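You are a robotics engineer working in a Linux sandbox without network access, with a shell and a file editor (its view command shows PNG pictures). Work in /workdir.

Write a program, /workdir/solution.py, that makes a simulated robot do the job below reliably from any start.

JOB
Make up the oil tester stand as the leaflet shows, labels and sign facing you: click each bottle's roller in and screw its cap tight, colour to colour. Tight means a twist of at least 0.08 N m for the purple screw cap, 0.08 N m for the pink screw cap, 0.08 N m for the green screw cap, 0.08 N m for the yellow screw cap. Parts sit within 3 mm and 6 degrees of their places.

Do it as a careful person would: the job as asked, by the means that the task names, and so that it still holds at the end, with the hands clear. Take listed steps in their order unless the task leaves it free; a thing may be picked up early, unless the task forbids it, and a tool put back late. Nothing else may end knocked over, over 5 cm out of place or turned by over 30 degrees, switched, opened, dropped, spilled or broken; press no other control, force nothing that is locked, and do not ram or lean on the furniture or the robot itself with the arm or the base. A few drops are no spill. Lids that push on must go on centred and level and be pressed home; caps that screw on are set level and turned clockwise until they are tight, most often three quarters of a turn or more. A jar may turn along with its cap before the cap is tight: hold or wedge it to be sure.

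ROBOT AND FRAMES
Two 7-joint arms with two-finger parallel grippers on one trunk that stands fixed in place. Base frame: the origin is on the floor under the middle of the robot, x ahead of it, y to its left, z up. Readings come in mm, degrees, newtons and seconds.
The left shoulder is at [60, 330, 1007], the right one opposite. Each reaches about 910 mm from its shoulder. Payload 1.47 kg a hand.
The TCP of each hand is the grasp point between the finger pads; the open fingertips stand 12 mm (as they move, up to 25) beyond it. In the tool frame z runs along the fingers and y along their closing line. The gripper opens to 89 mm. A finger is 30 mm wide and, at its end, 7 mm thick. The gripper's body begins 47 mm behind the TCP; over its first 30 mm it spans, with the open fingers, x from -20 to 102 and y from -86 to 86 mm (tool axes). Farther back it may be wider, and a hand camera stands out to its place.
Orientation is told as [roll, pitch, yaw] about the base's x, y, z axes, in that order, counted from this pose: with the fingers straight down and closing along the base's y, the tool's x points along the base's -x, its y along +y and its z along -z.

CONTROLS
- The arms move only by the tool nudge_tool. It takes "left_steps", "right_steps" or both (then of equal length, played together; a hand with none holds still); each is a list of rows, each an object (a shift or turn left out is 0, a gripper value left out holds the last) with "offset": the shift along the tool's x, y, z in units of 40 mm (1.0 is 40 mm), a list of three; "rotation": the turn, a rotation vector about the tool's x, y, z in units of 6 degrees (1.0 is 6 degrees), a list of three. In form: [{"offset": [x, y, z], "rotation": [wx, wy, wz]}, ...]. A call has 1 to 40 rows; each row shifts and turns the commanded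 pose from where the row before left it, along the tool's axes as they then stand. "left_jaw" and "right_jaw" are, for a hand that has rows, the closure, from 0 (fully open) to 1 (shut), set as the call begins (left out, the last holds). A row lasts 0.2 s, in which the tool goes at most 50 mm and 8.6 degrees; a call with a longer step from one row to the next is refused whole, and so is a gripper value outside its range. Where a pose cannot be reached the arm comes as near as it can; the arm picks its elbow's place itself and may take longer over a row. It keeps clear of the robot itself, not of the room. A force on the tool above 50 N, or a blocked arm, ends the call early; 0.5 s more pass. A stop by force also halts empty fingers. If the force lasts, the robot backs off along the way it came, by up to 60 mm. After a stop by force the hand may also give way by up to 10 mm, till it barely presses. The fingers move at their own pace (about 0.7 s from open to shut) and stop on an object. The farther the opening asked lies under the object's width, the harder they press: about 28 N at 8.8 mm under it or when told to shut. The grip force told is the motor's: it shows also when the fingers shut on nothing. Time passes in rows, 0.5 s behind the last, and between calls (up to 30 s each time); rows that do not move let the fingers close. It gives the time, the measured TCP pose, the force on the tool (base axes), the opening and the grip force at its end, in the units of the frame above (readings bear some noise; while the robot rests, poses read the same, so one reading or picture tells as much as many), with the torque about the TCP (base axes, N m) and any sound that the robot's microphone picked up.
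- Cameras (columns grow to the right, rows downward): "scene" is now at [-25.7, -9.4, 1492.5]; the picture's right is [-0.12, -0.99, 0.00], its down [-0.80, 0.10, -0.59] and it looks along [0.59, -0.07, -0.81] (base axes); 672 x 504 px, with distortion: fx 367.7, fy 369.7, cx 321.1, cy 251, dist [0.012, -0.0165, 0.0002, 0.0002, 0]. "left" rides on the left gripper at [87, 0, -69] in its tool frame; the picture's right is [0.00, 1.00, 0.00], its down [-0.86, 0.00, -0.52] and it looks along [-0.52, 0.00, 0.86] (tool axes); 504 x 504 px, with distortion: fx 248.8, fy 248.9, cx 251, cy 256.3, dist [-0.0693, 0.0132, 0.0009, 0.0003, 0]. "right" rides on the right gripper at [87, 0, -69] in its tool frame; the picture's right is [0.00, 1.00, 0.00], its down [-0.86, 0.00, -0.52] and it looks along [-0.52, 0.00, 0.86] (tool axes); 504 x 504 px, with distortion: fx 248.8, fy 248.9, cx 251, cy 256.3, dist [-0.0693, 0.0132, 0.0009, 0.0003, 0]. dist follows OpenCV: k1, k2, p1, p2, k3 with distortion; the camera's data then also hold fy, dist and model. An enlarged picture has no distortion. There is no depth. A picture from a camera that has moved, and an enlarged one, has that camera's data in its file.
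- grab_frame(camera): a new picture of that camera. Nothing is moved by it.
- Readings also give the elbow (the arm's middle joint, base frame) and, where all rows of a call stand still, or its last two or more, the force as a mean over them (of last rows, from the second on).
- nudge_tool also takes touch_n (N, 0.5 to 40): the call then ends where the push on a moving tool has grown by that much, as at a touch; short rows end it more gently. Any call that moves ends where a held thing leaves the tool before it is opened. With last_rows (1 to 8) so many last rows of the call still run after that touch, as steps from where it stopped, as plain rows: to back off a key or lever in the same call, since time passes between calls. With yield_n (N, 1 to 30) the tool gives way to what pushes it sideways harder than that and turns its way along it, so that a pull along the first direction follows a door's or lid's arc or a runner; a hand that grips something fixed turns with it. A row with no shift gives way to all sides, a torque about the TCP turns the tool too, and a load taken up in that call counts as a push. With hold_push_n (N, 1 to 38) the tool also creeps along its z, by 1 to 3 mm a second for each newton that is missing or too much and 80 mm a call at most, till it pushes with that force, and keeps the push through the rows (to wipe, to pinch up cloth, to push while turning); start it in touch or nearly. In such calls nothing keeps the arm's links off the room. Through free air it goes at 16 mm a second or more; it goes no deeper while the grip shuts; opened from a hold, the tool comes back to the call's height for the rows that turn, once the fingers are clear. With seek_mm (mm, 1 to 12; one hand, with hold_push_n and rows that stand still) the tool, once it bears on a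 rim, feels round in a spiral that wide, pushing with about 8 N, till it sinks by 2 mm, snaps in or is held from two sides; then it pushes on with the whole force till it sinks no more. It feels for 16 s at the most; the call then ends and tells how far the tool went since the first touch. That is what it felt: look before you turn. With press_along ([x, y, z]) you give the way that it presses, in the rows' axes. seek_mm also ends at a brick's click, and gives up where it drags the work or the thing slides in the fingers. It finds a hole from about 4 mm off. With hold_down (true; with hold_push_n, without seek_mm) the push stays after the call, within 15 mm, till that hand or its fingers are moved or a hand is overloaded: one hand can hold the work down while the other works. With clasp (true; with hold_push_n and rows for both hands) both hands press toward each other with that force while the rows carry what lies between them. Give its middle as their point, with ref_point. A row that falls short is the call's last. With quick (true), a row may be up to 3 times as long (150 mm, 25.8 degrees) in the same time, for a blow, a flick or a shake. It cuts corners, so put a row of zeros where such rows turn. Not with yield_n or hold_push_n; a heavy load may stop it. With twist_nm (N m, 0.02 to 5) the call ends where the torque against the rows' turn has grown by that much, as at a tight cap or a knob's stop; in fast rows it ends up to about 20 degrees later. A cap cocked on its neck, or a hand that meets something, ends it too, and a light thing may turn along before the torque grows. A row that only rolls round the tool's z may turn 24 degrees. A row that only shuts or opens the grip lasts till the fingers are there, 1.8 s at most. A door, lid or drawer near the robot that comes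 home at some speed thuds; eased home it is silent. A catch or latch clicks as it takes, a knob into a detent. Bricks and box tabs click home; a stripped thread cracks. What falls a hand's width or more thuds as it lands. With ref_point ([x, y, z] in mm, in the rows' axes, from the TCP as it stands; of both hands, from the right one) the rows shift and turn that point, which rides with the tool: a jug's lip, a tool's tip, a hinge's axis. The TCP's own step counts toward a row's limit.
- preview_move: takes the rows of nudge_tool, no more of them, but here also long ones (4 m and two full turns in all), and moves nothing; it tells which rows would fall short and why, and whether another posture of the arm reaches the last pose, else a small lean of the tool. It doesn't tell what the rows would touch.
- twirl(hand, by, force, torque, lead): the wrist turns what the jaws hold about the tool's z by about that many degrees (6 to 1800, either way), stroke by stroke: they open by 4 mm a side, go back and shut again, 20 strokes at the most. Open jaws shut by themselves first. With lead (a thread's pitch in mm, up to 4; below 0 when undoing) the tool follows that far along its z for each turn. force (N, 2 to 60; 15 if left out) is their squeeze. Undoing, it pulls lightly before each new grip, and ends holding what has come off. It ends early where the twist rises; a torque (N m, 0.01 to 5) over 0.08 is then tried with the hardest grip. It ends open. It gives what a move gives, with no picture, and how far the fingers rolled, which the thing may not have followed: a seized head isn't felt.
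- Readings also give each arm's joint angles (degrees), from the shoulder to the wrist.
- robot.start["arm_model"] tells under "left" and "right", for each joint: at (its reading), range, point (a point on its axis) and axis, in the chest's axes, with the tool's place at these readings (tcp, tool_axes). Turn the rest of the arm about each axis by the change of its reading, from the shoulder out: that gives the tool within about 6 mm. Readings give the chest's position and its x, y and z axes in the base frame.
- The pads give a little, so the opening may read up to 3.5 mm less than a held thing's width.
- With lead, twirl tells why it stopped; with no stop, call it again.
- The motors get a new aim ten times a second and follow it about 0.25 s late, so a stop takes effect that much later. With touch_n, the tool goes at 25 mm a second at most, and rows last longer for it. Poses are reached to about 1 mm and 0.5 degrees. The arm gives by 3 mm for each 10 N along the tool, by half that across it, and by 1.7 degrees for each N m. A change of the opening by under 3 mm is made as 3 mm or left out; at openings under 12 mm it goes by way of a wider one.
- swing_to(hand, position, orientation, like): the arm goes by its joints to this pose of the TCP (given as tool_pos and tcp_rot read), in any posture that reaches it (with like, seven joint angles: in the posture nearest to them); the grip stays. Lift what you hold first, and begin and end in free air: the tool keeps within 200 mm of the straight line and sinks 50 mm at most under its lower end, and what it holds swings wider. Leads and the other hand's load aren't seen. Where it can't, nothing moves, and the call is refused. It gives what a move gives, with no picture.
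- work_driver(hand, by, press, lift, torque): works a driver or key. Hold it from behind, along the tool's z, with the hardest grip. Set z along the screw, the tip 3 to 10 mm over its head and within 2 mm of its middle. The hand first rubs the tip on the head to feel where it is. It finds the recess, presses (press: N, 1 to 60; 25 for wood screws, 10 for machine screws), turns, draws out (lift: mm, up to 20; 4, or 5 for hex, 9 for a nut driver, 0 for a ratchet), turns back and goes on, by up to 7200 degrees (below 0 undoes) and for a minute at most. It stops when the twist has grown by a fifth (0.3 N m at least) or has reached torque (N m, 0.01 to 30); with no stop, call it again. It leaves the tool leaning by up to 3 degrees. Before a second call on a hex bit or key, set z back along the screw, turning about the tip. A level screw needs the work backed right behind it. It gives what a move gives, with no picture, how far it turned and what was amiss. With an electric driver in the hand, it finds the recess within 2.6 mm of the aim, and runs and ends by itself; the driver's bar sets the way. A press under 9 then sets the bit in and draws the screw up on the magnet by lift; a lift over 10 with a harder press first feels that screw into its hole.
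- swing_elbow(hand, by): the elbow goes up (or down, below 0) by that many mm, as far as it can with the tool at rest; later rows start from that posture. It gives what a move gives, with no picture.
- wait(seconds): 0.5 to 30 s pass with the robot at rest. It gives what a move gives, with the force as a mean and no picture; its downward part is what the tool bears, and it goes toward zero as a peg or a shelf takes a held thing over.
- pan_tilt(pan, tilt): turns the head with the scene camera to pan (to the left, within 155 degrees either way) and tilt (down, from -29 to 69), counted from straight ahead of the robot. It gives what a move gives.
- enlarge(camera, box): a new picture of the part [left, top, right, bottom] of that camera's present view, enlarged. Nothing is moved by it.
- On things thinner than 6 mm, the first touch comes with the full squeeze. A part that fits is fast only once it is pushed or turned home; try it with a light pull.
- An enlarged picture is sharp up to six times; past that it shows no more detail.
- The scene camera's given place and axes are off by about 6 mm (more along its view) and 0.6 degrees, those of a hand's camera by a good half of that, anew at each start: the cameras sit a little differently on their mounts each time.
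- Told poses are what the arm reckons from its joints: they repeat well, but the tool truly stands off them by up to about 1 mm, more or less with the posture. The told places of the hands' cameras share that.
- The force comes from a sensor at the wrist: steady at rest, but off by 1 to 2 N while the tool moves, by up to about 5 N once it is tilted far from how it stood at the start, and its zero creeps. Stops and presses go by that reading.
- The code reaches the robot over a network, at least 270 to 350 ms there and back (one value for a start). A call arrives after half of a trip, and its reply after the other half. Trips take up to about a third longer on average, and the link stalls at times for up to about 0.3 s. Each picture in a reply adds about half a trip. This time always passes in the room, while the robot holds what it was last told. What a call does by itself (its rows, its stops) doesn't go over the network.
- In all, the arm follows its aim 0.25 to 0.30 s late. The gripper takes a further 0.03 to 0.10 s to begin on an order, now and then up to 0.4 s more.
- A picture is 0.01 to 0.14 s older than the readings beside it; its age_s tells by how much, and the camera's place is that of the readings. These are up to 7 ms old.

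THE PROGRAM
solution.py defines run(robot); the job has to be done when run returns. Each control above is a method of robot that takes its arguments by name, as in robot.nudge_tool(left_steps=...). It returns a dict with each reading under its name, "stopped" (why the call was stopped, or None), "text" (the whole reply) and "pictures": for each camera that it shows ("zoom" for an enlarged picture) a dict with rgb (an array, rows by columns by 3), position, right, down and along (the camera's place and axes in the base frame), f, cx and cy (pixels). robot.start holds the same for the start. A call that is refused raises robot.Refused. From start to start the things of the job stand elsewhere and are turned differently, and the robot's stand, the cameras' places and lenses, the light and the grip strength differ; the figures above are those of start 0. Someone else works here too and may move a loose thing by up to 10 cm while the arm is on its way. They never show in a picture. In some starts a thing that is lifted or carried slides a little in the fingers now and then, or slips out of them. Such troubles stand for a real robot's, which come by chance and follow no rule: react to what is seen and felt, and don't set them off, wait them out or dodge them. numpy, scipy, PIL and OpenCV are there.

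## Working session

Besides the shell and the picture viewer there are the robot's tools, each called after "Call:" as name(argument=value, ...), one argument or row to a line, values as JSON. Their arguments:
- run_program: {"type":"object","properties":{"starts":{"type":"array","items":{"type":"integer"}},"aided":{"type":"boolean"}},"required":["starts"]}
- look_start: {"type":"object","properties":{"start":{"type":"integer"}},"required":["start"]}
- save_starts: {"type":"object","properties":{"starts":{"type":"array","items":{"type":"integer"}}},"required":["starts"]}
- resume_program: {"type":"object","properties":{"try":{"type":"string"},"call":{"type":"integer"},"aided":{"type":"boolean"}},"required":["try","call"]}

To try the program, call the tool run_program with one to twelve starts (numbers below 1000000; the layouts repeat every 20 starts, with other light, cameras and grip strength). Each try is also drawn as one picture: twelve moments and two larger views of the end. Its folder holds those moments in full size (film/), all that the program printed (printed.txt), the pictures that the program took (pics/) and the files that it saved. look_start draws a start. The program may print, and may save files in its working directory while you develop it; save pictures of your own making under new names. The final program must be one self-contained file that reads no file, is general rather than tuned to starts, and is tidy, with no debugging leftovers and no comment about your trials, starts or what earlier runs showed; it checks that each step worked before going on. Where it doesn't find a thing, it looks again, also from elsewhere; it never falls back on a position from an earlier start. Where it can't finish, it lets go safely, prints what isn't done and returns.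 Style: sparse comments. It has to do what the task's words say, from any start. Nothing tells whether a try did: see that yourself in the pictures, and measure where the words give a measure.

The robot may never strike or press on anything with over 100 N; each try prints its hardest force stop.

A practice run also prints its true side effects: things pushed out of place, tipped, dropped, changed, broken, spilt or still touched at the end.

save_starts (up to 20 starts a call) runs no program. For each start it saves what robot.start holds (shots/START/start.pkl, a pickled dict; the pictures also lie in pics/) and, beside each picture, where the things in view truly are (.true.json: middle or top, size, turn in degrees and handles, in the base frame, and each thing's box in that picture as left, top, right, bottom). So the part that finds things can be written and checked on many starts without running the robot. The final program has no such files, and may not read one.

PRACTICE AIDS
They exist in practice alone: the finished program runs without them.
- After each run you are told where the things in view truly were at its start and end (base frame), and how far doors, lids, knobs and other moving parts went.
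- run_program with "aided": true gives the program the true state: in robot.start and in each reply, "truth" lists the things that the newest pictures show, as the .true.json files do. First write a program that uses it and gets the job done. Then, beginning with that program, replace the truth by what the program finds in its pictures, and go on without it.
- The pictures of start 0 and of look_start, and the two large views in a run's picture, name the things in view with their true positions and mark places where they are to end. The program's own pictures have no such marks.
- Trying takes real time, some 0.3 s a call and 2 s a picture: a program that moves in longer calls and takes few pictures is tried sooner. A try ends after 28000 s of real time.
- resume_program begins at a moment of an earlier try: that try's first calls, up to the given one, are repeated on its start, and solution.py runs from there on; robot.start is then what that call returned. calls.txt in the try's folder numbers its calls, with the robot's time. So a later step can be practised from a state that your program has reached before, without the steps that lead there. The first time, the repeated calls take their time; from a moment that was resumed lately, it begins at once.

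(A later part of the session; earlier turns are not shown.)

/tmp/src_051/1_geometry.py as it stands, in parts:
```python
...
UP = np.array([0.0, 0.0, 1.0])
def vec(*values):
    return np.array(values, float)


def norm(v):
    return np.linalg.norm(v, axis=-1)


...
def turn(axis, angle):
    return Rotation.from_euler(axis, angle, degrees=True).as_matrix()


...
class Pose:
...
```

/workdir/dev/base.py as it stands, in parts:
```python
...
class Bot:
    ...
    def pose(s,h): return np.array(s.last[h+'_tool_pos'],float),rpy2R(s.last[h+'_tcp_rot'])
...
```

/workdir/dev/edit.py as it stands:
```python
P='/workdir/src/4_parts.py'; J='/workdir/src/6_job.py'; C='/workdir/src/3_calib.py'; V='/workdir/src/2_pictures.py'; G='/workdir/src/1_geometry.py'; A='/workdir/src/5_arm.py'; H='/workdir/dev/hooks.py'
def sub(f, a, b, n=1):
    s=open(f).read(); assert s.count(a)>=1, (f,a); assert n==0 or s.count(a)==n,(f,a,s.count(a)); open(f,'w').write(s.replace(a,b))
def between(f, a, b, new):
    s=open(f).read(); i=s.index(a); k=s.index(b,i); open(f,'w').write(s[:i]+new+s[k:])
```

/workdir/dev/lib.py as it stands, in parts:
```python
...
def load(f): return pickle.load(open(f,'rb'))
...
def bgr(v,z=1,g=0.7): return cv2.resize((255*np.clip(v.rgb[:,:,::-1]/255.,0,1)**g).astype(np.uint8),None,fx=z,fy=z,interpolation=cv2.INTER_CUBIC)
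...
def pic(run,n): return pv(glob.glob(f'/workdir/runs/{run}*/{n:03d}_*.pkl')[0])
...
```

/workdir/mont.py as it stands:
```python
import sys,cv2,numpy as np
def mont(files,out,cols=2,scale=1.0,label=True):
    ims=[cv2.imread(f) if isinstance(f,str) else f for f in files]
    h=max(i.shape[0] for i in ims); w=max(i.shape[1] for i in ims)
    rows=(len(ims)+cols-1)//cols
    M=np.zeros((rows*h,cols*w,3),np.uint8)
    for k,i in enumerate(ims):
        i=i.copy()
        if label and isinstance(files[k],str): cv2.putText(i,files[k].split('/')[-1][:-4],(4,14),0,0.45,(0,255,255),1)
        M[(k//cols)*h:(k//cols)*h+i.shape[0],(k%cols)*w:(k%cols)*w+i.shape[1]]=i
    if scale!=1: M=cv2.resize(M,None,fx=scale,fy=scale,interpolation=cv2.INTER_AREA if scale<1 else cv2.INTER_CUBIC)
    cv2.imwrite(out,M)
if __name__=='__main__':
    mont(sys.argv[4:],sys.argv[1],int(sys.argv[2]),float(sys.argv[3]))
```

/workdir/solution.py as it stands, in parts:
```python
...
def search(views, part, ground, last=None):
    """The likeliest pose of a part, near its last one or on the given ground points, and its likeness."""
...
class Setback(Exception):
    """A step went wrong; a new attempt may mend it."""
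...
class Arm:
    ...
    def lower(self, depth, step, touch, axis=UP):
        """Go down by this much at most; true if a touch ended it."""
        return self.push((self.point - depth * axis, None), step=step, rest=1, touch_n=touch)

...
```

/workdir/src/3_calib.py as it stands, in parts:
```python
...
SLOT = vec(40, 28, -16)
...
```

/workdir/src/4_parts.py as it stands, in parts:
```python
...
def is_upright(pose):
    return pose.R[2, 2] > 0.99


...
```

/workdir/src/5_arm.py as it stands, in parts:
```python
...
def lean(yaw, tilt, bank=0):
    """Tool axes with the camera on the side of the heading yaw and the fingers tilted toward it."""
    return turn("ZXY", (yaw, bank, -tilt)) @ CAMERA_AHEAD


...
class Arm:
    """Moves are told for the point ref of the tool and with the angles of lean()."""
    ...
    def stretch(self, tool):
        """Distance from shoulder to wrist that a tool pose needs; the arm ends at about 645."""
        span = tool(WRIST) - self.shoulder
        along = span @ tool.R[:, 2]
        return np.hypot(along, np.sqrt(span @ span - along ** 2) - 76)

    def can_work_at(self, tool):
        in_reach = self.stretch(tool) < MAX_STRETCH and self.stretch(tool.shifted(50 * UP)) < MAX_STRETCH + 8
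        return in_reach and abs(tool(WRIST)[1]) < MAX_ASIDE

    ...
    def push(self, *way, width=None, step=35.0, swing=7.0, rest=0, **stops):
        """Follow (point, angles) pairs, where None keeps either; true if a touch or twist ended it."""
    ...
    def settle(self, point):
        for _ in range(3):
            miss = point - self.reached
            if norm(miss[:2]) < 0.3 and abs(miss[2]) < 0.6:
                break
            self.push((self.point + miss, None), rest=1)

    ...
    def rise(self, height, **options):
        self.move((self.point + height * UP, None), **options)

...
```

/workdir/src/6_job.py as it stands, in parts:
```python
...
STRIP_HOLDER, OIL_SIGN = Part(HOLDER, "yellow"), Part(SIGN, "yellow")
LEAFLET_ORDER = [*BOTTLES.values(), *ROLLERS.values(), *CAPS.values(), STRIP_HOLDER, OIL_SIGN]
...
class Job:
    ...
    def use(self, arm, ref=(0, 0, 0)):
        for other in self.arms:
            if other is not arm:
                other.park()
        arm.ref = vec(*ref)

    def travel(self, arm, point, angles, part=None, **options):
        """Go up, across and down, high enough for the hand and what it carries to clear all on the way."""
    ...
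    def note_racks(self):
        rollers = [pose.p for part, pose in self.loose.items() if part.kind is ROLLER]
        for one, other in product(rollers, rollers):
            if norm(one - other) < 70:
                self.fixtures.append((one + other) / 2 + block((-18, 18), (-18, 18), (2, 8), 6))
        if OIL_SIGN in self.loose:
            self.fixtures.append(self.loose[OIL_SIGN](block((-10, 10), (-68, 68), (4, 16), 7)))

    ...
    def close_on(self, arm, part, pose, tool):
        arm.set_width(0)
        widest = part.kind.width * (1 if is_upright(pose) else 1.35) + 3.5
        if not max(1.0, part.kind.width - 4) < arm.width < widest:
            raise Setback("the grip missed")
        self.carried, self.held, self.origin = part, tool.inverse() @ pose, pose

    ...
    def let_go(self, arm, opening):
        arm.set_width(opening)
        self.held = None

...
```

```bash
cd /workdir; awk '/== sign/,0' runs/053_start118/log.txt | cut -c1-220 | head -10; grep " sign " runs/053_start118/moves.txt | cut -c1-230 | head -20; cd dev; cat > y1.py <<'E'
from lib import *
ims=[cv2.resize(bgr(pic('053_start118',n)),(600,600)) for n in (106,108,112)]
cv2.imwrite('/tmp/a.png',np.hstack(ims))
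E
python y1.py
```

```text
== sign t 1359.4 stand P[735.6   9.4 778.9] yaw-0.2 axis[ 0.   0.  57.3]
  survey c650 p105  {'siS': [809, 253, 751]}
  locate c650 p105 P[809.2 253.2 750.9] yaw2.0 axis[ 0.   0.  57.3] 
  fit_sign c652 p106 P[809.1 253.1 751.8] yaw-0.0 axis[ 0.1  0.  57.3] 
   c660 t1397 l [765.7, 235.6, 951.0] [-7.3, 44.8, 84.9] F [0.1, 0.4, -0.1] w 0.0 stopped in row 2 (left hand): the held thing left the tool; the comman 
  put_up_sign SETBACK stopped in row 2 (left hand): the held thing left the tool; the commanded pose is now the measured one
== sign t 1405.9 stand P[734.9   7.7 778.9] yaw-0.1 axis[ 0.   0.  57.3]
  survey c667 p108  {'siS': [809, 253, 751]}
  survey c673 p110  {'siS': [809, 253, 751]}
  survey c681 p113  {'siS': [809, 253, 751]}
c645 r sign park<use<look_down<survey<locate [ 560.7 -330.8  999.5] [ 0 15  0] S420 J [-57 -10  54 122  12  49  -9] E [  84 -288 1301] w 69.8 cmd [560.02, -330.02, 1000.01] F [0.7, -1.6, -0.2]
c646 r sign unfold<park<use<look_down<survey<locate [ 560.1 -330.4  999.6] [ 0 15  0] S420 J [ -1  -6   1 123   0  48   0] E [  82 -329 1304] w 69.8 cmd [560.02, -330.02, 1000.01] F [0.9, -1.8, -0.1]
c647 l sign move<travel<look_down<survey<locate [553.9 159.6 945. ] [ 0 31  0] S356 J [ 11  -3   9 136 -28  20  44] E [  93  315 1302] w 88.5 cmd [554.03, 160.32, 944.41] F [-0.2, 0.0, -0.5]
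c649 l sign move<travel<look_down<survey<locate [553.9 320.1 944.9] [ 0 31  0] S321 J [ 10  -9  -9 144  -6  14   6] E [  65  337 1305] w 88.5 cmd [554.05, 320.32, 944.36] F [-0.3, 0.0, -0.2]
c651 l sign move<travel<face_sign<put_up_sign [655.7 247.3 911.1] [ 2 60  0] S353 J [ -14   15   22  122 -144   19  146] E [ 182  340 1278] w 88.5 cmd [655.95, 247.71, 910.7] F [-0.3, 0.2, -0.4]
c653 l sign move<travel<put_up_sign [802.  235.6 925.7] [-90  45  12] S639 J [-27  83  90  40 -43  76 -85] E [ 343  417 1041] w 19.9 cmd [802.56, 235.8, 925.12] F [0.1, 0.4, 0.3]
c654 l sign settle<put_up_sign [802.8 235.5 924.6] [-90  45  12] S640 J [-27  83  90  40 -43  76 -86] E [ 343  415 1040] w 19.9 cmd [803.12, 236.01, 924.45] F [-0.3, 0.2, 0.3]
c655 l sign settle<put_up_sign [802.1 236.3 925.8] [-90  45  12] S640 J [-27  83  90  40 -43  76 -86] E [ 343  417 1041] w 19.9 cmd [802.82, 236.36, 924.89] F [0.1, 0.2, -0.4]
c656 l sign settle<put_up_sign [803.1 235.7 924.4] [-90  45  12] S640 J [-27  83  90  40 -43  76 -86] E [ 343  415 1040] w 19.9 cmd [803.29, 235.94, 924.12] F [-0.1, 0.1, -0.4]
c657 l sign lower<put_up_sign [802.8 235.6 889.4] [-90  45  12] S637 J [-29  86  88  43 -43  72 -87] E [ 342  424 1026] w 19.9 cmd [803.34, 235.95, 889.15] F [-0.2, -0.2, 0.2]
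c658 l sign set_width<close_on<put_up_sign [801.8 235.3 889.9] [-90  45  11] S637 J [-28  86  88  43 -43  73 -86] E [ 342  423 1026] w 3.9 cmd [803.34, 235.95, 889.15] F [-2.7, 0.5, 0.6]
c659 l sign put_up_sign [798.6 235.1 915.6] [-90  45  12] S635 J [-30  84  88  45 -42  73 -85] E [ 339  429 1038] w 2.0 cmd [799.38, 235.8, 915.05] F [0.0, 0.3, -0.2]
c660 l sign put_up_sign [765.7 235.6 951. ] [-90  45   5] S629 J [-33  81  92  49 -42  80 -77] E [ 331  444 1055] w 0.0 cmd [766.56, 235.79, 950.39] F [0.1, 0.4, -0.1]
c661 l sign set_width<let_go<back_out<<module> [765.7 235.6 951. ] [-90  45   5] S629 J [-33  81  92  49 -42  80 -77] E [ 331  444 1055] w 12.1 cmd [765.7, 235.6, 951.0] F [0.2, 0.4, 0.1]
c662 l sign park<back_out<<module><_run_code [ 559.7  330.3 1000.2] [ 0 15  0] S421 J [-92  36 105 120 -44  62  31] E [ 106  492 1252] w 12.1 cmd [560.02, 329.99, 999.97] F [-0.2, 0.0, -0.1]
c663 l sign unfold<park<back_out<<module><_run_code [560.3 330.  999.6] [ 0 15  0] S421 J [ -2  -6   2 122   0  48   0] E [  83  329 1304] w 12.1 cmd [560.02, 329.99, 999.97] F [0.4, 0.3, -0.4]
c664 l sign move<travel<look_down<survey<locate [552.9 159.8 944.1] [ 0 31  0] S354 J [  1  -4  19 136 -28  20  44] E [  91  313 1303] w 88.5 cmd [554.03, 160.3, 944.32] F [0.3, 0.3, -0.5]
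c666 l sign move<travel<look_down<survey<locate [554.2 320.3 944.4] [ 0 31  0] S320 J [  2  -9  -1 144  -3  13   4] E [  65  331 1305] w 88.5 cmd [554.06, 320.3, 944.35] F [0.0, 0.0, -0.5]
c668 l sign park<use<look_down<survey<locate [ 559.7  330.  1000.3] [ 0 15  0] S419 J [  2  -6  -2 123   0  48   0] E [  81  331 1304] w 88.5 cmd [560.04, 329.97, 999.98] F [-0.1, 0.2, -0.1]
c669 l sign unfold<park<use<look_down<survey<locate [ 559.8  330.  1000.4] [ 0 15  0] S419 J [  2  -6  -2 123   0  48   0] E [  81  331 1304] w 88.5 cmd [560.04, 329.97, 999.98] F [-0.1, 0.0, -0.1]
```

View /tmp/a.png

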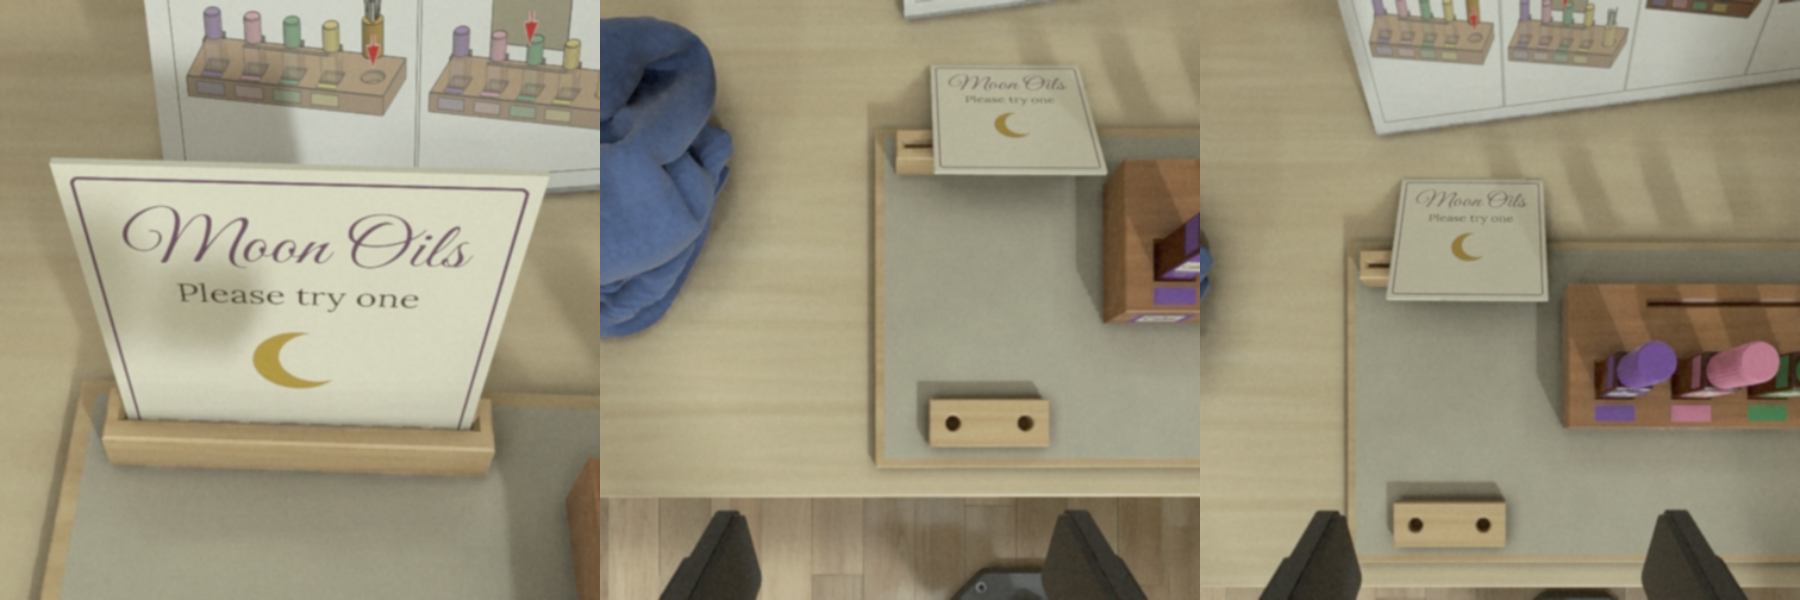

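```bash
cd /workdir; python - <<'E'
import glob,re,os
n=0
for f in sorted(glob.glob('runs/0[2345]*/log.txt')):
    d=os.path.dirname(f); src=open(d+'/solution.py').read() if os.path.exists(d+'/solution.py') else ''
    sab='DROP' in src and "raise Setback('DROP')" in src or 'sabot' in src.lower()
    if sab or not os.path.exists(d+'/moves.txt'): continue
    n+=1; tag=''; M={l.split()[0]:l for l in open(d+'/moves.txt')}
    for l in open(f):
        if l.startswith('=='): tag=l.split(' t ')[0][3:]
        if 'left the tool' in l and l.startswith('   c'):
            c=l.split()[0]; k=int(c[1:]); prev=[M.get('c%d'%(k-j),'') for j in (2,1)]
            print(d[5:],tag,M.get(c,'').split(' S')[0][:110],'| row',re.search(r'row (\d+)',l)[1],'| prev',prev[1].split(' S')[0][-60:])
print(n)
E
ls runs | cut -c1-3 | uniq -c | awk '$2>=30{printf "%s:%s ",$2,$1}'; cat dev/sab2.py
```

```text
032_start2 yellow bottle c434 l yellow-bottle move<travel<fit [730.1 291.1 901.9] [27 23  0] | row 4 | prev l yellow-bottle move<rise<fit [730.6 291.3 828.9] [27 23  0]
044_start71 green bottle c120 l green-bottle move<travel<fit [726.  219.9 907.9] [-9 31  0] | row 5 | prev  l green-bottle move<rise<fit [725.9 220.3 822.8] [-9 31  0]
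051_start104 pink bottle c89 r pink-bottle move<travel<fit [ 724.  -238.8  871.5] [-20  31   0] | row 5 | prev nk-bottle move<rise<fit [ 728.9 -272.1  822.4] [-22  31   0]
051_start108 yellow bottle c184 l yellow-bottle move<travel<set_down<back_out [711.3 171.  921.3] [18 31  0] | row 14 | prev yellow-bottle move<travel<fit [681.6 -51.1 869. ] [ 0 31  0]
053_start118 sign c660 l sign put_up_sign [765.7 235.6 951. ] [-90  45   5] | row 2 | prev c659 l sign put_up_sign [798.6 235.1 915.6] [-90  45  12]
66
030:1 031:6 032:2 033:4 034:12 035:8 036:2 037:1 038:8 039:1 040:1 041:1 042:6 043:1 044:12 045:8 046:6 047:4 048:12 049:4 050:4 051:12 052:1 053:12 
# ======== dev: drop parts somewhere along the usual carry
SAB = dict(bottle=0.5, holder=0.6, cap=0, roller=0, sign=0)
_travel = Job.travel
def travel(self, arm, point, angles, part=None, **options):
    import sys
    rng = DEV.setdefault('rng', np.random.default_rng(int(abs(self.robot.start['pictures']['scene']['position'][0]) * 1000)))
    if self.held and sys._getframe(1).f_code.co_name in ('fit', 'put_up_sign') and part not in DEV.setdefault('dropped', set()):
        DEV['dropped'].add(part)
        if rng.random() < SAB[part.kind.name]:
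            real = arm.robot
            class Cut:
                Refused = real.Refused
                def nudge_tool(s, **kw):
                    key = arm.hand + '_steps'; rows = kw[key]; k = int(rng.integers(len(rows) // 2, len(rows) - 3))
                    real.nudge_tool(**{key: rows[:k]})
                    arm.readings = real.nudge_tool(**{key: rows[k:k + 2] + [{}], arm.hand + '_jaw': 1 - (arm.width + 10) / FULL_WIDTH})
                    arm.robot = real; arm.sync(); self.held = None
                    L('  SABOTAGE', part, k, len(rows), arm.tool.p); DEV.setdefault('sb', []).append(f'<{str(part)[:2]} {k}/{len(rows)}>')
                    raise Setback('DROP')
            arm.robot = Cut()
    return _travel(self, arm, point, angles, part, **options)
Job.travel = travel
```

```bash
cd /workdir/dev; cat > y8.py <<'E'
from lib import *
class A0: shoulder=vec(60,330,1007)
S=lambda t:Arm.stretch(A0,t)
def tool(foot,lean_,y,h,tilt,bank,up=0):
    p=Pose(foot,turn('y',-lean_))((0,y,h))+up*UP; R=lean(-90,tilt,bank); return Pose(p-R@vec(0,0,25),R)
for tilt in (25,35,45):
  for y in (-35,-20,-10,0):
    print('tilt',tilt,'y',y,'pick',[ (b,round(S(tool(vec(809,255,752),4.5,y,97,tilt,b))),round(S(tool(vec(809,255,752),4.5,y,97,tilt,b,45)))) for b in (5,7,9,11)],
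     'place',round(S(tool(vec(777,38,763),5,y,97,tilt,5))),round(S(tool(vec(777,38,763),5,y,97,tilt,5,48))))
E
python y8.py; cat ../build.sh; head -30 h2.py
```

```text
tilt 25 y -35 pick [(5, 649, 656), (7, 641, 648), (9, 632, 639), (11, 624, 630)] place 650 658
tilt 25 y -20 pick [(5, 650, 657), (7, 641, 648), (9, 632, 639), (11, 624, 630)] place 646 654
tilt 25 y -10 pick [(5, 650, 657), (7, 641, 648), (9, 633, 639), (11, 624, 631)] place 643 651
tilt 25 y 0 pick [(5, 650, 658), (7, 642, 649), (9, 633, 640), (11, 625, 631)] place 640 648
tilt 35 y -35 pick [(5, 650, 656), (7, 642, 648), (9, 635, 640), (11, 627, 632)] place 639 645
tilt 35 y -20 pick [(5, 651, 657), (7, 644, 649), (9, 636, 641), (11, 628, 633)] place 635 641
tilt 35 y -10 pick [(5, 652, 658), (7, 645, 650), (9, 637, 642), (11, 629, 634)] place 633 639
tilt 35 y 0 pick [(5, 653, 659), (7, 646, 651), (9, 638, 643), (11, 630, 635)] place 631 637
tilt 45 y -35 pick [(5, 654, 658), (7, 647, 651), (9, 641, 644), (11, 634, 638)] place 631 635
tilt 45 y -20 pick [(5, 656, 660), (7, 649, 653), (9, 643, 646), (11, 636, 639)] place 628 632
tilt 45 y -10 pick [(5, 658, 661), (7, 651, 654), (9, 644, 648), (11, 637, 641)] place 627 631
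tilt 45 y 0 pick [(5, 659, 663), (7, 652, 656), (9, 646, 649), (11, 639, 643)] place 625 629
#!/bin/bash
# build.sh            -> final program;  build.sh dev [extra files] -> with dev hooks
cd /workdir
if [ "$1" = dev ]; then shift; cat src/*.py dev/hooks.py "$@" > solution.py; else cat src/*.py > solution.py; fi
python3 -m py_compile solution.py && wc -l solution.py
from lib import *
# stand drift from placed bottles
for run in sys.argv[1:]:
    last=None;out=[]
    for f in sorted(glob.glob(f'/workdir/runs/{run}/*.pkl')):
        d=load(f);P=[]
        for c in COLOURS:
            t=tr(d,BOT[c])
            if t and abs(t['centre'][2]-797)<1 : P.append(vec(*t['centre'])[:2]-SOCKET[c][:2])
        t=tr(d,'tester stand')
        if t: P.append(vec(*t['centre'])[:2])
        if P:
            p=np.mean(P,0)
            if last is None or norm(p-last)>0.9: out.append(f"{f.split('/')[-1][:-4]} {p}");last=p
    print(run,' | '.join(out))
```

```bash
cd /workdir/dev; cat > mkres.py <<'E'
# usage: mkres.py RUN -> dev/rs.py, state for resuming at the sign step; prints the call to resume from
from lib import *
run='/workdir/runs/'+sys.argv[1]; st={}
for f in sorted(glob.glob(run+'/*.pkl')):
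    if '_sign_' in f: break
    d=load(f)
    if 'corr' in d: st[d['cam']]=[[np.asarray(x).tolist() for x in d[k]] for k in ('corr','mount')]+[np.asarray(d['balance']).tolist()]
    stand=d['stand']
open('/workdir/dev/rs.py','w').write(f'''
def dev_main(job):
    for a in job.arms:
        c, m, b = {st!r}[a.hand]
        a.correction, a.mount, a.balance = Pose(vec(*c[0]), np.array(c[1])), Pose(vec(*m[0]), np.array(m[1])), np.array(b)
    job.stand = job.site = Pose(vec(*{stand[0].tolist()!r}), np.array({stand[1].tolist()!r}))
    for rec in (job.delivered, job.secured, job.placed): rec.update(LEAFLET_ORDER[:-1])
    job.loose[OIL_SIGN] = Pose(vec(809, 255, job.board + 2)); job.note_racks()
    job.prepare = lambda: None
    globals()['ATTEMPTS'] = 3
    Job.run(job)
''')
print(int(next(l for l in open(run+'/moves.txt') if ' sign ' in l).split()[0][1:])-1)
E
python mkres.py 053_start118; cp -r ../src /tmp/src_053; grep -n "def put_up_sign" -A52 ../src/6_job.py
```

```text
644
606:    def put_up_sign(self, part):
607-        if part in self.delivered:
608-            self.straighten_sign(part, self.arms[0])
609-            return
610-        pose = self.locate(part)
611-        if abs(wrap(pose.yaw - self.stand.yaw)) > 30:
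612-            raise Setback("it doesn't stand where it can be gripped")
613-        arm, helper = self.arms_by_side(pose.p)
614-        pose = self.face_sign(arm, [pose @ Pose(R=turn("y", tip)) for tip in (0, -2, 2, -4, 4)])
615-        if not pose:
616-            raise Setback("it has moved")
617-
618-        # It stands too far off to be gripped upright, so the hand banks toward the robot.
619-        grip = vec(0, -35 * arm.side, 121)
620-        self.use(arm, (0, 0, 25))
621-        point = pose(grip - (3, 0, 0))
622-        for bank in range(5, 13):
623-            angles = pose.yaw - 90 * arm.side, 45, bank * arm.side
624-            tool = Pose(point - lean(*angles) @ arm.ref, lean(*angles))
625-            if arm.stretch(tool) < MAX_STRETCH:
626-                break
627-        self.travel(arm, point + 35 * UP, angles, part, width=20)
628-        arm.settle(point + 35 * UP)
629-        if arm.lower(35, 5, 6):
630-            raise Setback("the fingers met something")
631-        R = turn("z", pose.yaw) @ turn("y", -bank)
632-        self.close_on(arm, part, Pose(point - R @ grip, R), tool)
633-        upright = Pose(pose.p, turn("z", pose.yaw))
634-        self.origin = upright @ Pose(R=turn("y", -5))
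635-        arm.push((upright(grip + (-6, 0, 25)), None), step=3)
636-        arm.push((arm.point + (-35, 0, 35), (angles[0], 45, 5 * arm.side)))
637-
638-        goal = self.stand @ Pose(SLOT + (0.7, 0, 0), turn("y", -5))
639-        for distance in (140, 170, 110, 200):
640-            try:
641-                arm.ref = vec(0, 0, 25)
642-                self.travel(arm, *self.aim(arm, goal.shifted(48 * UP)), part, step=25)
643-                self.check_sign_hold(arm, helper, distance)
644-                arm.ref = self.held.p
645-                self.seat(arm, part, goal, 16, 3, 2)
646-                break
647-            except Setback:
648-                if distance == 200 or arm.width < 1:
649-                    raise
650-        self.let_go(arm, 20)
651-        arm.rise(50)
652-        self.straighten_sign(part, arm)
653-
654-    def check_sign_hold(self, arm, helper, distance):
655-        """Measure the carried sign against the stand with the other hand's camera."""
656-        helper.ref = np.zeros(3)
657-        lookout = self.stand((-177, -distance * arm.side, 131)), (self.stand.yaw + 35 * arm.side, 55)
658-        try:
```

```bash
cd /workdir/dev; cat > z4.py <<'E'
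from edit import *
between(J,'        # It stands too far off to be gripped upright','        goal = self.stand @ Pose(SLOT + (0.7','''        # It stands too far off to be gripped upright: closing draws it toward the robot, and the hand banks further.
        grip = vec(0, -15 * arm.side, 97)
        leaning = Pose(pose.p, turn("ZY", (pose.yaw, -4.5)))
        self.use(arm, (0, 0, 25))
        point = leaning(grip)
        for bank in range(5, 13):
            angles = pose.yaw - 90 * arm.side, 35, bank * arm.side
            tool = Pose(point - lean(*angles) @ arm.ref, lean(*angles))
            if arm.can_work_at(tool):
                break
        self.travel(arm, point + 50 * UP, angles, part, width=2 * norm(pose(125 * UP) - leaning(125 * UP)) + 22)
        arm.settle(point + 50 * UP)
        if arm.lower(50, 5, 6):
            raise Setback("the fingers met something")
        R = turn("ZY", (pose.yaw, -bank))
        self.close_on(arm, part, Pose(point - R @ grip, R), tool)
        self.origin = leaning
        arm.push((arm.point + 25 * leaning.R[:, 2], None), step=3)
        arm.push((arm.point + (-30, 0, 35), (angles[0], 35, 5 * arm.side)), step=15)

''')
sub(J,'''        widest = part.kind.width * (1 if is_upright(pose) else 1.35) + 3.5
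''','''        widest = max(part.kind.width * (1 if is_upright(pose) else 1.35) + 3.5, 10)
''')
sub(J,'''        self.let_go(arm, 20)
        arm.rise(50)
''','''        self.let_go(arm, 20)
        arm.rise(55)
''')
E
python z4.py; cd ..; ./build.sh dev dev/rs.py
```

```text
1694 solution.py
```

Call:
resume_program(
  try="053_start118",
  call=644,
)

```text
start 118: the program ran to its end; ended at 1515 s after 79 calls; force stops 0; side effects: none; picture: runs/054_start118/film.png
truly, at the start (base frame, mm): calm blend bottle middle [732.0, -200.0, 787.0], turned -76.0 degrees; love blend bottle middle [735.0, -275.0, 787.0], turned -112.0 degrees; luck blend bottle middle [732.0, 220.0, 787.0], turned -99.0 degrees; joy blend bottle middle [735.0, 295.0, 787.0], turned -63.0 degrees; oil sign middle [809.0, 255.0, 813.0], turned -90.0 degrees; scent strip holder middle [802.0, -235.0, 788.0], turned 0.0 degrees; purple roller middle [602.0, 225.0, 764.0], turned 0.0 degrees; purple screw cap middle [665.0, -270.0, 766.0], turned 0.0 degrees; pink roller middle [602.0, -260.0, 764.0], turned 0.0 degrees; pink screw cap middle [665.0, 220.0, 766.0], turned 0.0 degrees; green roller middle [602.0, -205.0, 764.0], turned 0.0 degrees; green screw cap middle [665.0, 290.0, 766.0], turned 0.0 degrees; yellow roller middle [602.0, 280.0, 764.0], turned 0.0 degrees; yellow screw cap middle [665.0, -200.0, 766.0], turned 0.0 degrees; oil work board middle [702.0, 10.0, 753.0], turned -90.0 degrees; tester stand middle [737.0, 10.0, 764.0], turned -90.0 degrees
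truly, at the end (base frame, mm): calm blend bottle middle [720.0, 123.0, 797.0], turned -90.0 degrees; love blend bottle middle [719.0, 65.0, 797.0], turned -90.0 degrees; luck blend bottle middle [719.0, 7.0, 797.0], turned -91.0 degrees; joy blend bottle middle [719.0, -51.0, 797.0], turned -91.0 degrees; oil sign middle [840.0, 234.0, 762.0], turned -93.0 degrees; scent strip holder middle [731.0, -109.0, 804.0], turned 74.0 degrees; purple screw cap middle [720.0, 123.0, 839.0], turned 79.0 degrees; pink screw cap middle [719.0, 65.0, 839.0], turned 38.0 degrees; green screw cap middle [719.0, 7.0, 839.0], turned 33.0 degrees; yellow screw cap middle [719.0, -51.0, 839.0], turned 81.0 degrees; moon t-shirt middle [785.0, 531.0, 775.0], its own corners (two of the hem, then the upper outer ends) [[810.0, 471.0, 741.0], [763.0, 522.0, 741.0], [797.0, 635.0, 742.0], [825.0, 555.0, 741.0]], the middle of its top edge [806.0, 547.0, 817.0], 17% lying open; oil work board middle [704.0, 9.0, 753.0], turned -90.0 degrees; tester stand middle [737.0, 8.0, 764.0], turned -90.0 degrees
Not done: the sign; it doesn't stand where it can be gripped.
[sign p3: the held thing left th] [sign p13: it doesn't stand where] [sign p23: it doesn't stand where]  end t1515 calls 77 pics 23 real 52
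```

```bash
cd /workdir; cat runs/054_start118/log.txt | cut -c1-220 | head -12; grep " sign " runs/054_start118/moves.txt | cut -c1-230 | head -16
```

```text
== sign t 0 stand P[735.6   9.4 778.9] yaw-0.2 axis[ 0.   0.  57.3]
  survey c6 p2  {'siS': [809, 253, 751]}
  locate c6 p2 P[809.  253.  750.9] yaw0.0 axis[ 0.   0.  57.3] 
  fit_sign c8 p3 P[809.2 253.5 751.7] yaw-0.0 axis[ 0.1 -0.  57.3] 
   c16 t1399 l [767.6, 252.9, 929.1] [-6.2, 34.9, 86.4] F [-0.2, 0.6, -0.1] w 0.0 stopped in row 4 (left hand): the held thing left the tool; the comman 
  put_up_sign SETBACK stopped in row 4 (left hand): the held thing left the tool; the commanded pose is now the measured one
== sign t 1408.3 stand P[734.9   7.7 778.9] yaw-0.1 axis[ 0.   0.  57.3]
  survey c23 p5  {'siS': [809, 253, 751]}
  survey c29 p7  {'siS': [809, 253, 751]}
  survey c37 p10  {'siS': [809, 253, 751]}
  survey c45 p13  {'siS': [809, 253, 751]}
  locate c45 p13 P[806.  248.  750.9] yaw-32.0 axis[ 0.   0.  57.3] 
c1 r sign park<use<look_down<survey<locate [ 559.1 -331.1  999.4] [ 0 15  0] S419 J [-57 -11  54 123  12  49  -9] E [  83 -287 1301] w 69.8 cmd [559.99, -329.97, 999.98] F [0.8, -1.9, -0.4]
c2 r sign unfold<park<use<look_down<survey<locate [ 559.9 -330.   999.9] [ 0 15  0] S419 J [ -2  -6   2 123   0  48   0] E [  81 -329 1304] w 69.8 cmd [559.99, -329.97, 999.98] F [1.1, -1.7, -0.1]
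c3 l sign move<travel<look_down<survey<locate [552.3 159.1 944. ] [ 0 31  0] S354 J [ 11  -3   9 136 -29  20  46] E [  92  315 1303] w 88.5 cmd [552.81, 159.22, 944.43] F [0.1, 0.0, -0.6]
c5 l sign move<travel<look_down<survey<locate [552.8 319.  944.4] [ 0 31  0] S320 J [  9 -10  -9 144  -7  14   7] E [  64  337 1305] w 88.5 cmd [552.84, 319.22, 944.37] F [0.2, 0.2, -0.5]
c7 l sign move<travel<face_sign<put_up_sign [655.8 252.3 910.2] [ 0 60  0] S352 J [ -16   15   23  122 -150   18  150] E [ 183  344 1278] w 88.5 cmd [655.73, 252.89, 910.63] F [0.2, 0.0, -0.7]
c9 l sign move<travel<put_up_sign [797.5 252.5 918.9] [-90  35  10] S637 J [-27  79  83  42 -45  77 -82] E [ 341  415 1058] w 42.1 cmd [797.97, 252.86, 918.57] F [-0.2, -0.1, 0.0]
c10 l sign settle<put_up_sign [798.6 252.3 917.9] [-90  35  10] S639 J [-27  79  83  41 -45  77 -82] E [ 341  413 1057] w 42.1 cmd [798.44, 253.15, 918.2] F [-0.1, 0.2, -0.3]
c11 l sign settle<put_up_sign [797.8 253.4 919. ] [-90  35  10] S638 J [-27  79  83  42 -45  77 -82] E [ 340  415 1058] w 42.1 cmd [797.83, 253.75, 918.78] F [-0.3, 0.0, -0.3]
c12 l sign settle<put_up_sign [797.7 252.7 917.7] [-90  35  10] S638 J [-27  79  83  42 -45  77 -82] E [ 340  416 1058] w 42.1 cmd [797.92, 253.26, 918.27] F [-0.1, 0.1, -0.4]
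c13 l sign lower<put_up_sign [797.8 253.1 868.5] [-90  35  10] S632 J [-30  82  81  47 -45  71 -82] E [ 339  428 1039] w 42.1 cmd [797.87, 253.17, 868.24] F [0.1, 0.2, 0.4]
c14 l sign set_width<close_on<put_up_sign [795.7 252.7 868.3] [-90  35   9] S634 J [-29  82  81  46 -45  73 -82] E [ 340  425 1039] w 2.3 cmd [797.87, 253.17, 868.24] F [-3.7, 0.4, 0.8]
c15 l sign put_up_sign<dev_main [796.3 252.7 893.2] [-90  35  10] S633 J [-29  80  81  46 -44  73 -82] E [ 338  427 1050] w 2.0 cmd [795.93, 253.17, 893.2] F [0.2, 0.4, -0.2]
c16 l sign put_up_sign<dev_main [767.6 252.9 929.1] [-90  35   5] S628 J [-32  77  84  50 -44  80 -76] E [ 330  439 1069] w 0.0 cmd [767.76, 253.18, 928.42] F [-0.2, 0.6, -0.1]
c17 l sign set_width<let_go<back_out<dev_main [767.6 252.9 929. ] [-90  35   5] S628 J [-32  77  84  50 -44  80 -76] E [ 330  439 1069] w 12.1 cmd [767.6, 252.9, 929.1] F [-0.2, 0.5, -0.1]
c18 l sign park<back_out<dev_main<<module> [560.  329.7 999.7] [ 0 15  0] S420 J [-94  32 106 120 -40  59  29] E [ 101  477 1263] w 12.1 cmd [559.96, 330.05, 999.99] F [0.1, 0.2, -0.1]
c19 l sign unfold<park<back_out<dev_main<<module> [ 560.3  329.8 1000.5] [ 0 15  0] S420 J [ -1  -6   1 123   0  48   0] E [  82  329 1304] w 12.1 cmd [559.96, 330.05, 999.99] F [-0.3, 0.3, -0.6]
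```

```bash
cd /workdir/dev; cat > z4.py <<'E'
from edit import *
between(J,'        # It stands too far off to be gripped upright','        goal = self.stand @ Pose(SLOT + (0.7','''        # It stands too far off to be gripped upright, so the fingers tip it toward the robot as they close.
        self.use(arm, (0, 0, 25))
        for bank in (4, 5, 6, 7):
            leaning = Pose(pose.p, turn("ZY", (pose.yaw, -bank)))
            point, angles = leaning((0, -15 * arm.side, 97)), (pose.yaw - 90 * arm.side, 35, bank * arm.side)
            tool = Pose(point - lean(*angles) @ arm.ref, lean(*angles))
            if arm.can_work_at(tool):
                break
        self.travel(arm, point + 45 * UP, angles, part, width=2 * norm(pose(125 * UP) - leaning(125 * UP)) + 18)
        arm.settle(point + 45 * UP)
        if arm.lower(45, 5, 6):
            raise Setback("the fingers met something")
        self.close_on(arm, part, leaning, tool)
        arm.push((arm.point + 25 * leaning.R[:, 2], None), step=3)
        arm.push((arm.point + (-30, 0, 35), None), step=15)

''')
E
python z4.py; python mkres.py 053_start119; cd ..; ./build.sh dev dev/rs.py
```

```text
653
1690 solution.py
```

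Call:
resume_program(
  try="053_start119",
  call=653,
)

```text
start 119: the program ran to its end; ended at 1550 s after 59 calls; force stops 0; side effects: none; picture: runs/055_start119/film.png
truly, at the start (base frame, mm): calm blend bottle middle [732.0, -200.0, 787.0], turned -76.0 degrees; love blend bottle middle [735.0, -275.0, 787.0], turned -112.0 degrees; luck blend bottle middle [732.0, 220.0, 787.0], turned -99.0 degrees; joy blend bottle middle [735.0, 295.0, 787.0], turned -63.0 degrees; oil sign middle [809.0, 255.0, 813.0], turned -90.0 degrees; scent strip holder middle [802.0, -235.0, 788.0], turned 0.0 degrees; purple roller middle [602.0, 225.0, 764.0], turned 0.0 degrees; purple screw cap middle [665.0, -270.0, 766.0], turned 0.0 degrees; pink roller middle [602.0, -260.0, 764.0], turned 0.0 degrees; pink screw cap middle [665.0, 220.0, 766.0], turned 0.0 degrees; green roller middle [602.0, -205.0, 764.0], turned 0.0 degrees; green screw cap middle [665.0, 290.0, 766.0], turned 0.0 degrees; yellow roller middle [602.0, 280.0, 764.0], turned 0.0 degrees; yellow screw cap middle [665.0, -200.0, 766.0], turned 0.0 degrees; moon t-shirt middle [785.0, 531.0, 775.0], its own corners (two of the hem, then the upper outer ends) [[810.0, 471.0, 741.0], [763.0, 522.0, 741.0], [797.0, 635.0, 742.0], [825.0, 555.0, 741.0]], the middle of its top edge [806.0, 547.0, 817.0], 17% lying open
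truly, at the end (base frame, mm): calm blend bottle middle [718.0, 125.0, 797.0], turned -92.0 degrees; love blend bottle middle [718.0, 67.0, 797.0], turned -92.0 degrees; luck blend bottle middle [718.0, 9.0, 797.0], turned -92.0 degrees; joy blend bottle middle [718.0, -49.0, 797.0], turned -92.0 degrees; oil sign middle [776.0, 38.0, 825.0], turned -90.0 degrees; scent strip holder middle [732.0, -109.0, 804.0], turned 75.0 degrees; purple screw cap middle [718.0, 125.0, 839.0], turned 78.0 degrees; pink screw cap middle [718.0, 67.0, 839.0], turned 36.0 degrees; green screw cap middle [718.0, 9.0, 839.0], turned 32.0 degrees; yellow screw cap middle [718.0, -49.0, 839.0], turned 81.0 degrees; moon t-shirt middle [785.0, 531.0, 775.0], its own corners (two of the hem, then the upper outer ends) [[810.0, 471.0, 741.0], [763.0, 522.0, 741.0], [797.0, 635.0, 742.0], [825.0, 555.0, 741.0]], the middle of its top edge [806.0, 547.0, 817.0], 17% lying open; oil work board middle [701.0, 10.0, 753.0], turned -90.0 degrees; tester stand middle [736.0, 10.0, 764.0], turned -90.0 degrees
 end t1550 calls 57 pics 7 real 48
```

```bash
cd /workdir; r=$(ls -d runs/* | tail -1); cat $r/log.txt | cut -c1-220 | head -22; grep " l sign " $r/moves.txt | cut -c1-230 | sed -n 4,24p
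```

```text
== sign t 0 stand P[737.9  11.3 778.9] yaw0.0 axis[ 0.  -0.  57.3]
  survey c6 p2  {'siS': [810, 255, 751]}
  locate c6 p2 P[809.9 254.9 750.9] yaw-0.0 axis[ 0.   0.  57.3] 
  fit_sign c8 p3 P[809.6 254.7 750.8] yaw-0.1 axis[-0.1  0.1 57.3] 
  fit_sign c21 p4 P[779.2  37.5 809.7] yaw0.2 axis[-5.1  0.4 57.1] 
   c26 t1475 l [766.8, 36.9, 880.7] [-5.9, 34.4, 86.4] F [-2.2, -0.3, 1.5] w 2.0 stopped in row 14 (left hand): the force on the tool changed by as muc 
  seat c26 p4 None rest [ 0.3  0.1 -0.4]
  fit_sign c30 p5 P[777.2  37.7 762.7] yaw0.1 axis[-5.2  0.  57.1] 
   c38 t1504 l [773.3, 104.3, 897.7] [-1.6, 55.0, 88.6] F [-2.3, -0.6, 1.3] w 2.0 stopped in row 8 (left hand): the force on the tool changed by as much 
  fit_sign c42 p6 P[776.7  37.6 762.9] yaw-0.1 axis[-2.6  0.1 57.2] 
   c50 t1532 l [774.3, 104.8, 897.3] [-1.0, 54.9, 89.0] F [-2.2, -1.0, 1.2] w 2.0 stopped in row 8 (left hand): the force on the tool changed by as much 
  fit_sign c54 p7 P[776.6  38.2 763.2] yaw-0.2 axis[-0.4  0.1 57.3] 
  put_up_sign c54 p7 None 
c9 l sign move<travel<put_up_sign [794.7 254.2 912.2] [-90  35   7] S645 J [-22  79  81  32 -44  82 -83] E [ 348  389 1054] w 48.8 cmd [795.27, 254.1, 912.46] F [-1.6, -0.2, 0.8]
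c10 l sign settle<put_up_sign [795.7 254.  912.2] [-90  35   7] S647 J [-21  79  81  30 -44  83 -84] E [ 349  384 1053] w 48.8 cmd [795.95, 253.94, 912.66] F [-1.7, -0.5, 0.7]
c11 l sign settle<put_up_sign [795.7 253.9 912.3] [-90  35   7] S646 J [-21  79  81  30 -44  83 -84] E [ 349  384 1053] w 48.8 cmd [795.51, 253.95, 912.97] F [-1.6, -0.4, 0.7]
c12 l sign settle<put_up_sign [794.4 254.1 913.5] [-90  35   7] S645 J [-22  79  81  32 -44  82 -83] E [ 348  388 1055] w 48.8 cmd [795.09, 254.12, 913.16] F [-2.0, -0.4, 0.5]
c13 l sign lower<put_up_sign [795.  253.7 867.8] [-90  35   7] S640 J [-25  82  80  39 -44  77 -83] E [ 346  408 1038] w 48.8 cmd [795.16, 254.12, 868.17] F [-1.9, -0.4, 0.7]
c14 l sign set_width<close_on<put_up_sign [796.  254.4 868.3] [-90  35   7] S640 J [-25  82  80  39 -44  77 -83] E [ 346  408 1038] w 2.0 cmd [795.16, 254.12, 868.17] F [1.1, -0.7, 0.8]
c15 l sign put_up_sign<dev_main [792.2 254.  893. ] [-90  35   7] S640 J [-26  80  80  40 -43  78 -82] E [ 344  409 1050] w 2.0 cmd [792.12, 254.16, 892.98] F [-1.8, -0.2, 0.4]
c16 l sign put_up_sign<dev_main [762.  254.  927.9] [-90  35   7] S616 J [-37  77  85  57 -45  76 -75] E [ 320  459 1071] w 2.0 cmd [762.04, 254.09, 927.98] F [-2.1, -0.2, 0.3]
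c17 l sign move<travel<put_up_sign [768.9  36.3 927.7] [-90  35   5] S643 J [ -5  77  79  36 -44  73 -66] E [ 352  306 1061] w 2.0 cmd [768.46, 36.56, 927.98] F [-2.0, -0.3, 0.6]
c22 l sign move<seat<put_up_sign [764.1  36.9 902.9] [-90  34   5] S636 J [-10  78  78  44 -45  69 -64] E [ 353  327 1057] w 2.0 cmd [764.57, 36.61, 903.03] F [-1.9, -0.3, 0.7]
c23 l sign settle<seat<put_up_sign [764.6  35.7 902.6] [-90  34   5] S637 J [ -9  78  78  43 -45  69 -64] E [ 354  325 1056] w 2.0 cmd [764.86, 36.16, 903.12] F [-2.1, -0.4, 0.5]
c24 l sign settle<seat<put_up_sign [764.7  36.7 903.2] [-90  34   5] S636 J [ -9  78  78  43 -45  69 -64] E [ 354  326 1056] w 2.0 cmd [764.83, 36.95, 903.55] F [-1.9, -0.4, 0.5]
c25 l sign settle<seat<put_up_sign [764.7  36.7 903.1] [-90  34   5] S636 J [ -9  78  78  43 -45  69 -64] E [ 354  326 1056] w 2.0 cmd [764.54, 36.69, 903.33] F [-1.8, -0.3, 0.5]
c26 l sign lower<seat<put_up_sign [766.8  36.9 880.7] [-90  35   5] S635 J [-10  81  80  44 -48  68 -64] E [ 355  329 1043] w 2.0 cmd [767.95, 36.66, 864.57] F [-2.2, -0.3, 1.5]
c27 l sign set_width<let_go<put_up_sign [766.9  36.8 880.8] [-90  35   5] S636 J [-10  81  80  44 -48  68 -64] E [ 355  328 1044] w 20.0 cmd [766.56, 36.69, 880.68] F [-2.0, -0.3, 0.9]
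c28 l sign move<rise<put_up_sign [766.2  35.9 935.5] [-90  35   5] S643 J [ -6  77  80  36 -46  74 -65] E [ 351  308 1065] w 20.0 cmd [766.56, 36.67, 935.69] F [-1.8, -0.4, 0.7]
c29 l sign move<travel<face_sign<straighten_sign<put_up_sign [624.4  37.8 922.2] [ 0 60  0] S401 J [ -19   30   58  118 -116   48  119] E [ 234  342 1248] w 88.8 cmd [624.17, 37.81, 922.29] F [-1.5, 0.3, 1.8]
c31 l sign move<travel<straighten_sign<put_up_sign [775.4 104.2 932.6] [-90  55   1] S641 J [-18  87  95  38 -40  76 -74] E [ 355  368 1026] w 33.5 cmd [776.06, 104.7, 932.29] F [-2.2, -0.7, 0.8]
c32 l sign settle<straighten_sign<put_up_sign [776.6 104.5 931.4] [-90  55   1] S642 J [-17  87  95  37 -40  76 -74] E [ 355  365 1026] w 33.5 cmd [776.67, 105.2, 931.93] F [-2.2, -0.5, 0.7]
c33 l sign settle<straighten_sign<put_up_sign [776.8 105.6 932.5] [-90  55   1] S642 J [-17  87  95  37 -40  76 -74] E [ 355  365 1027] w 33.5 cmd [776.15, 105.43, 932.81] F [-2.3, -0.5, 0.8]
c34 l sign settle<straighten_sign<put_up_sign [775.8 104.5 932.7] [-90  55   1] S641 J [-18  87  95  38 -40  76 -74] E [ 355  368 1026] w 33.5 cmd [775.35, 104.53, 932.53] F [-2.1, -0.5, 0.7]
```

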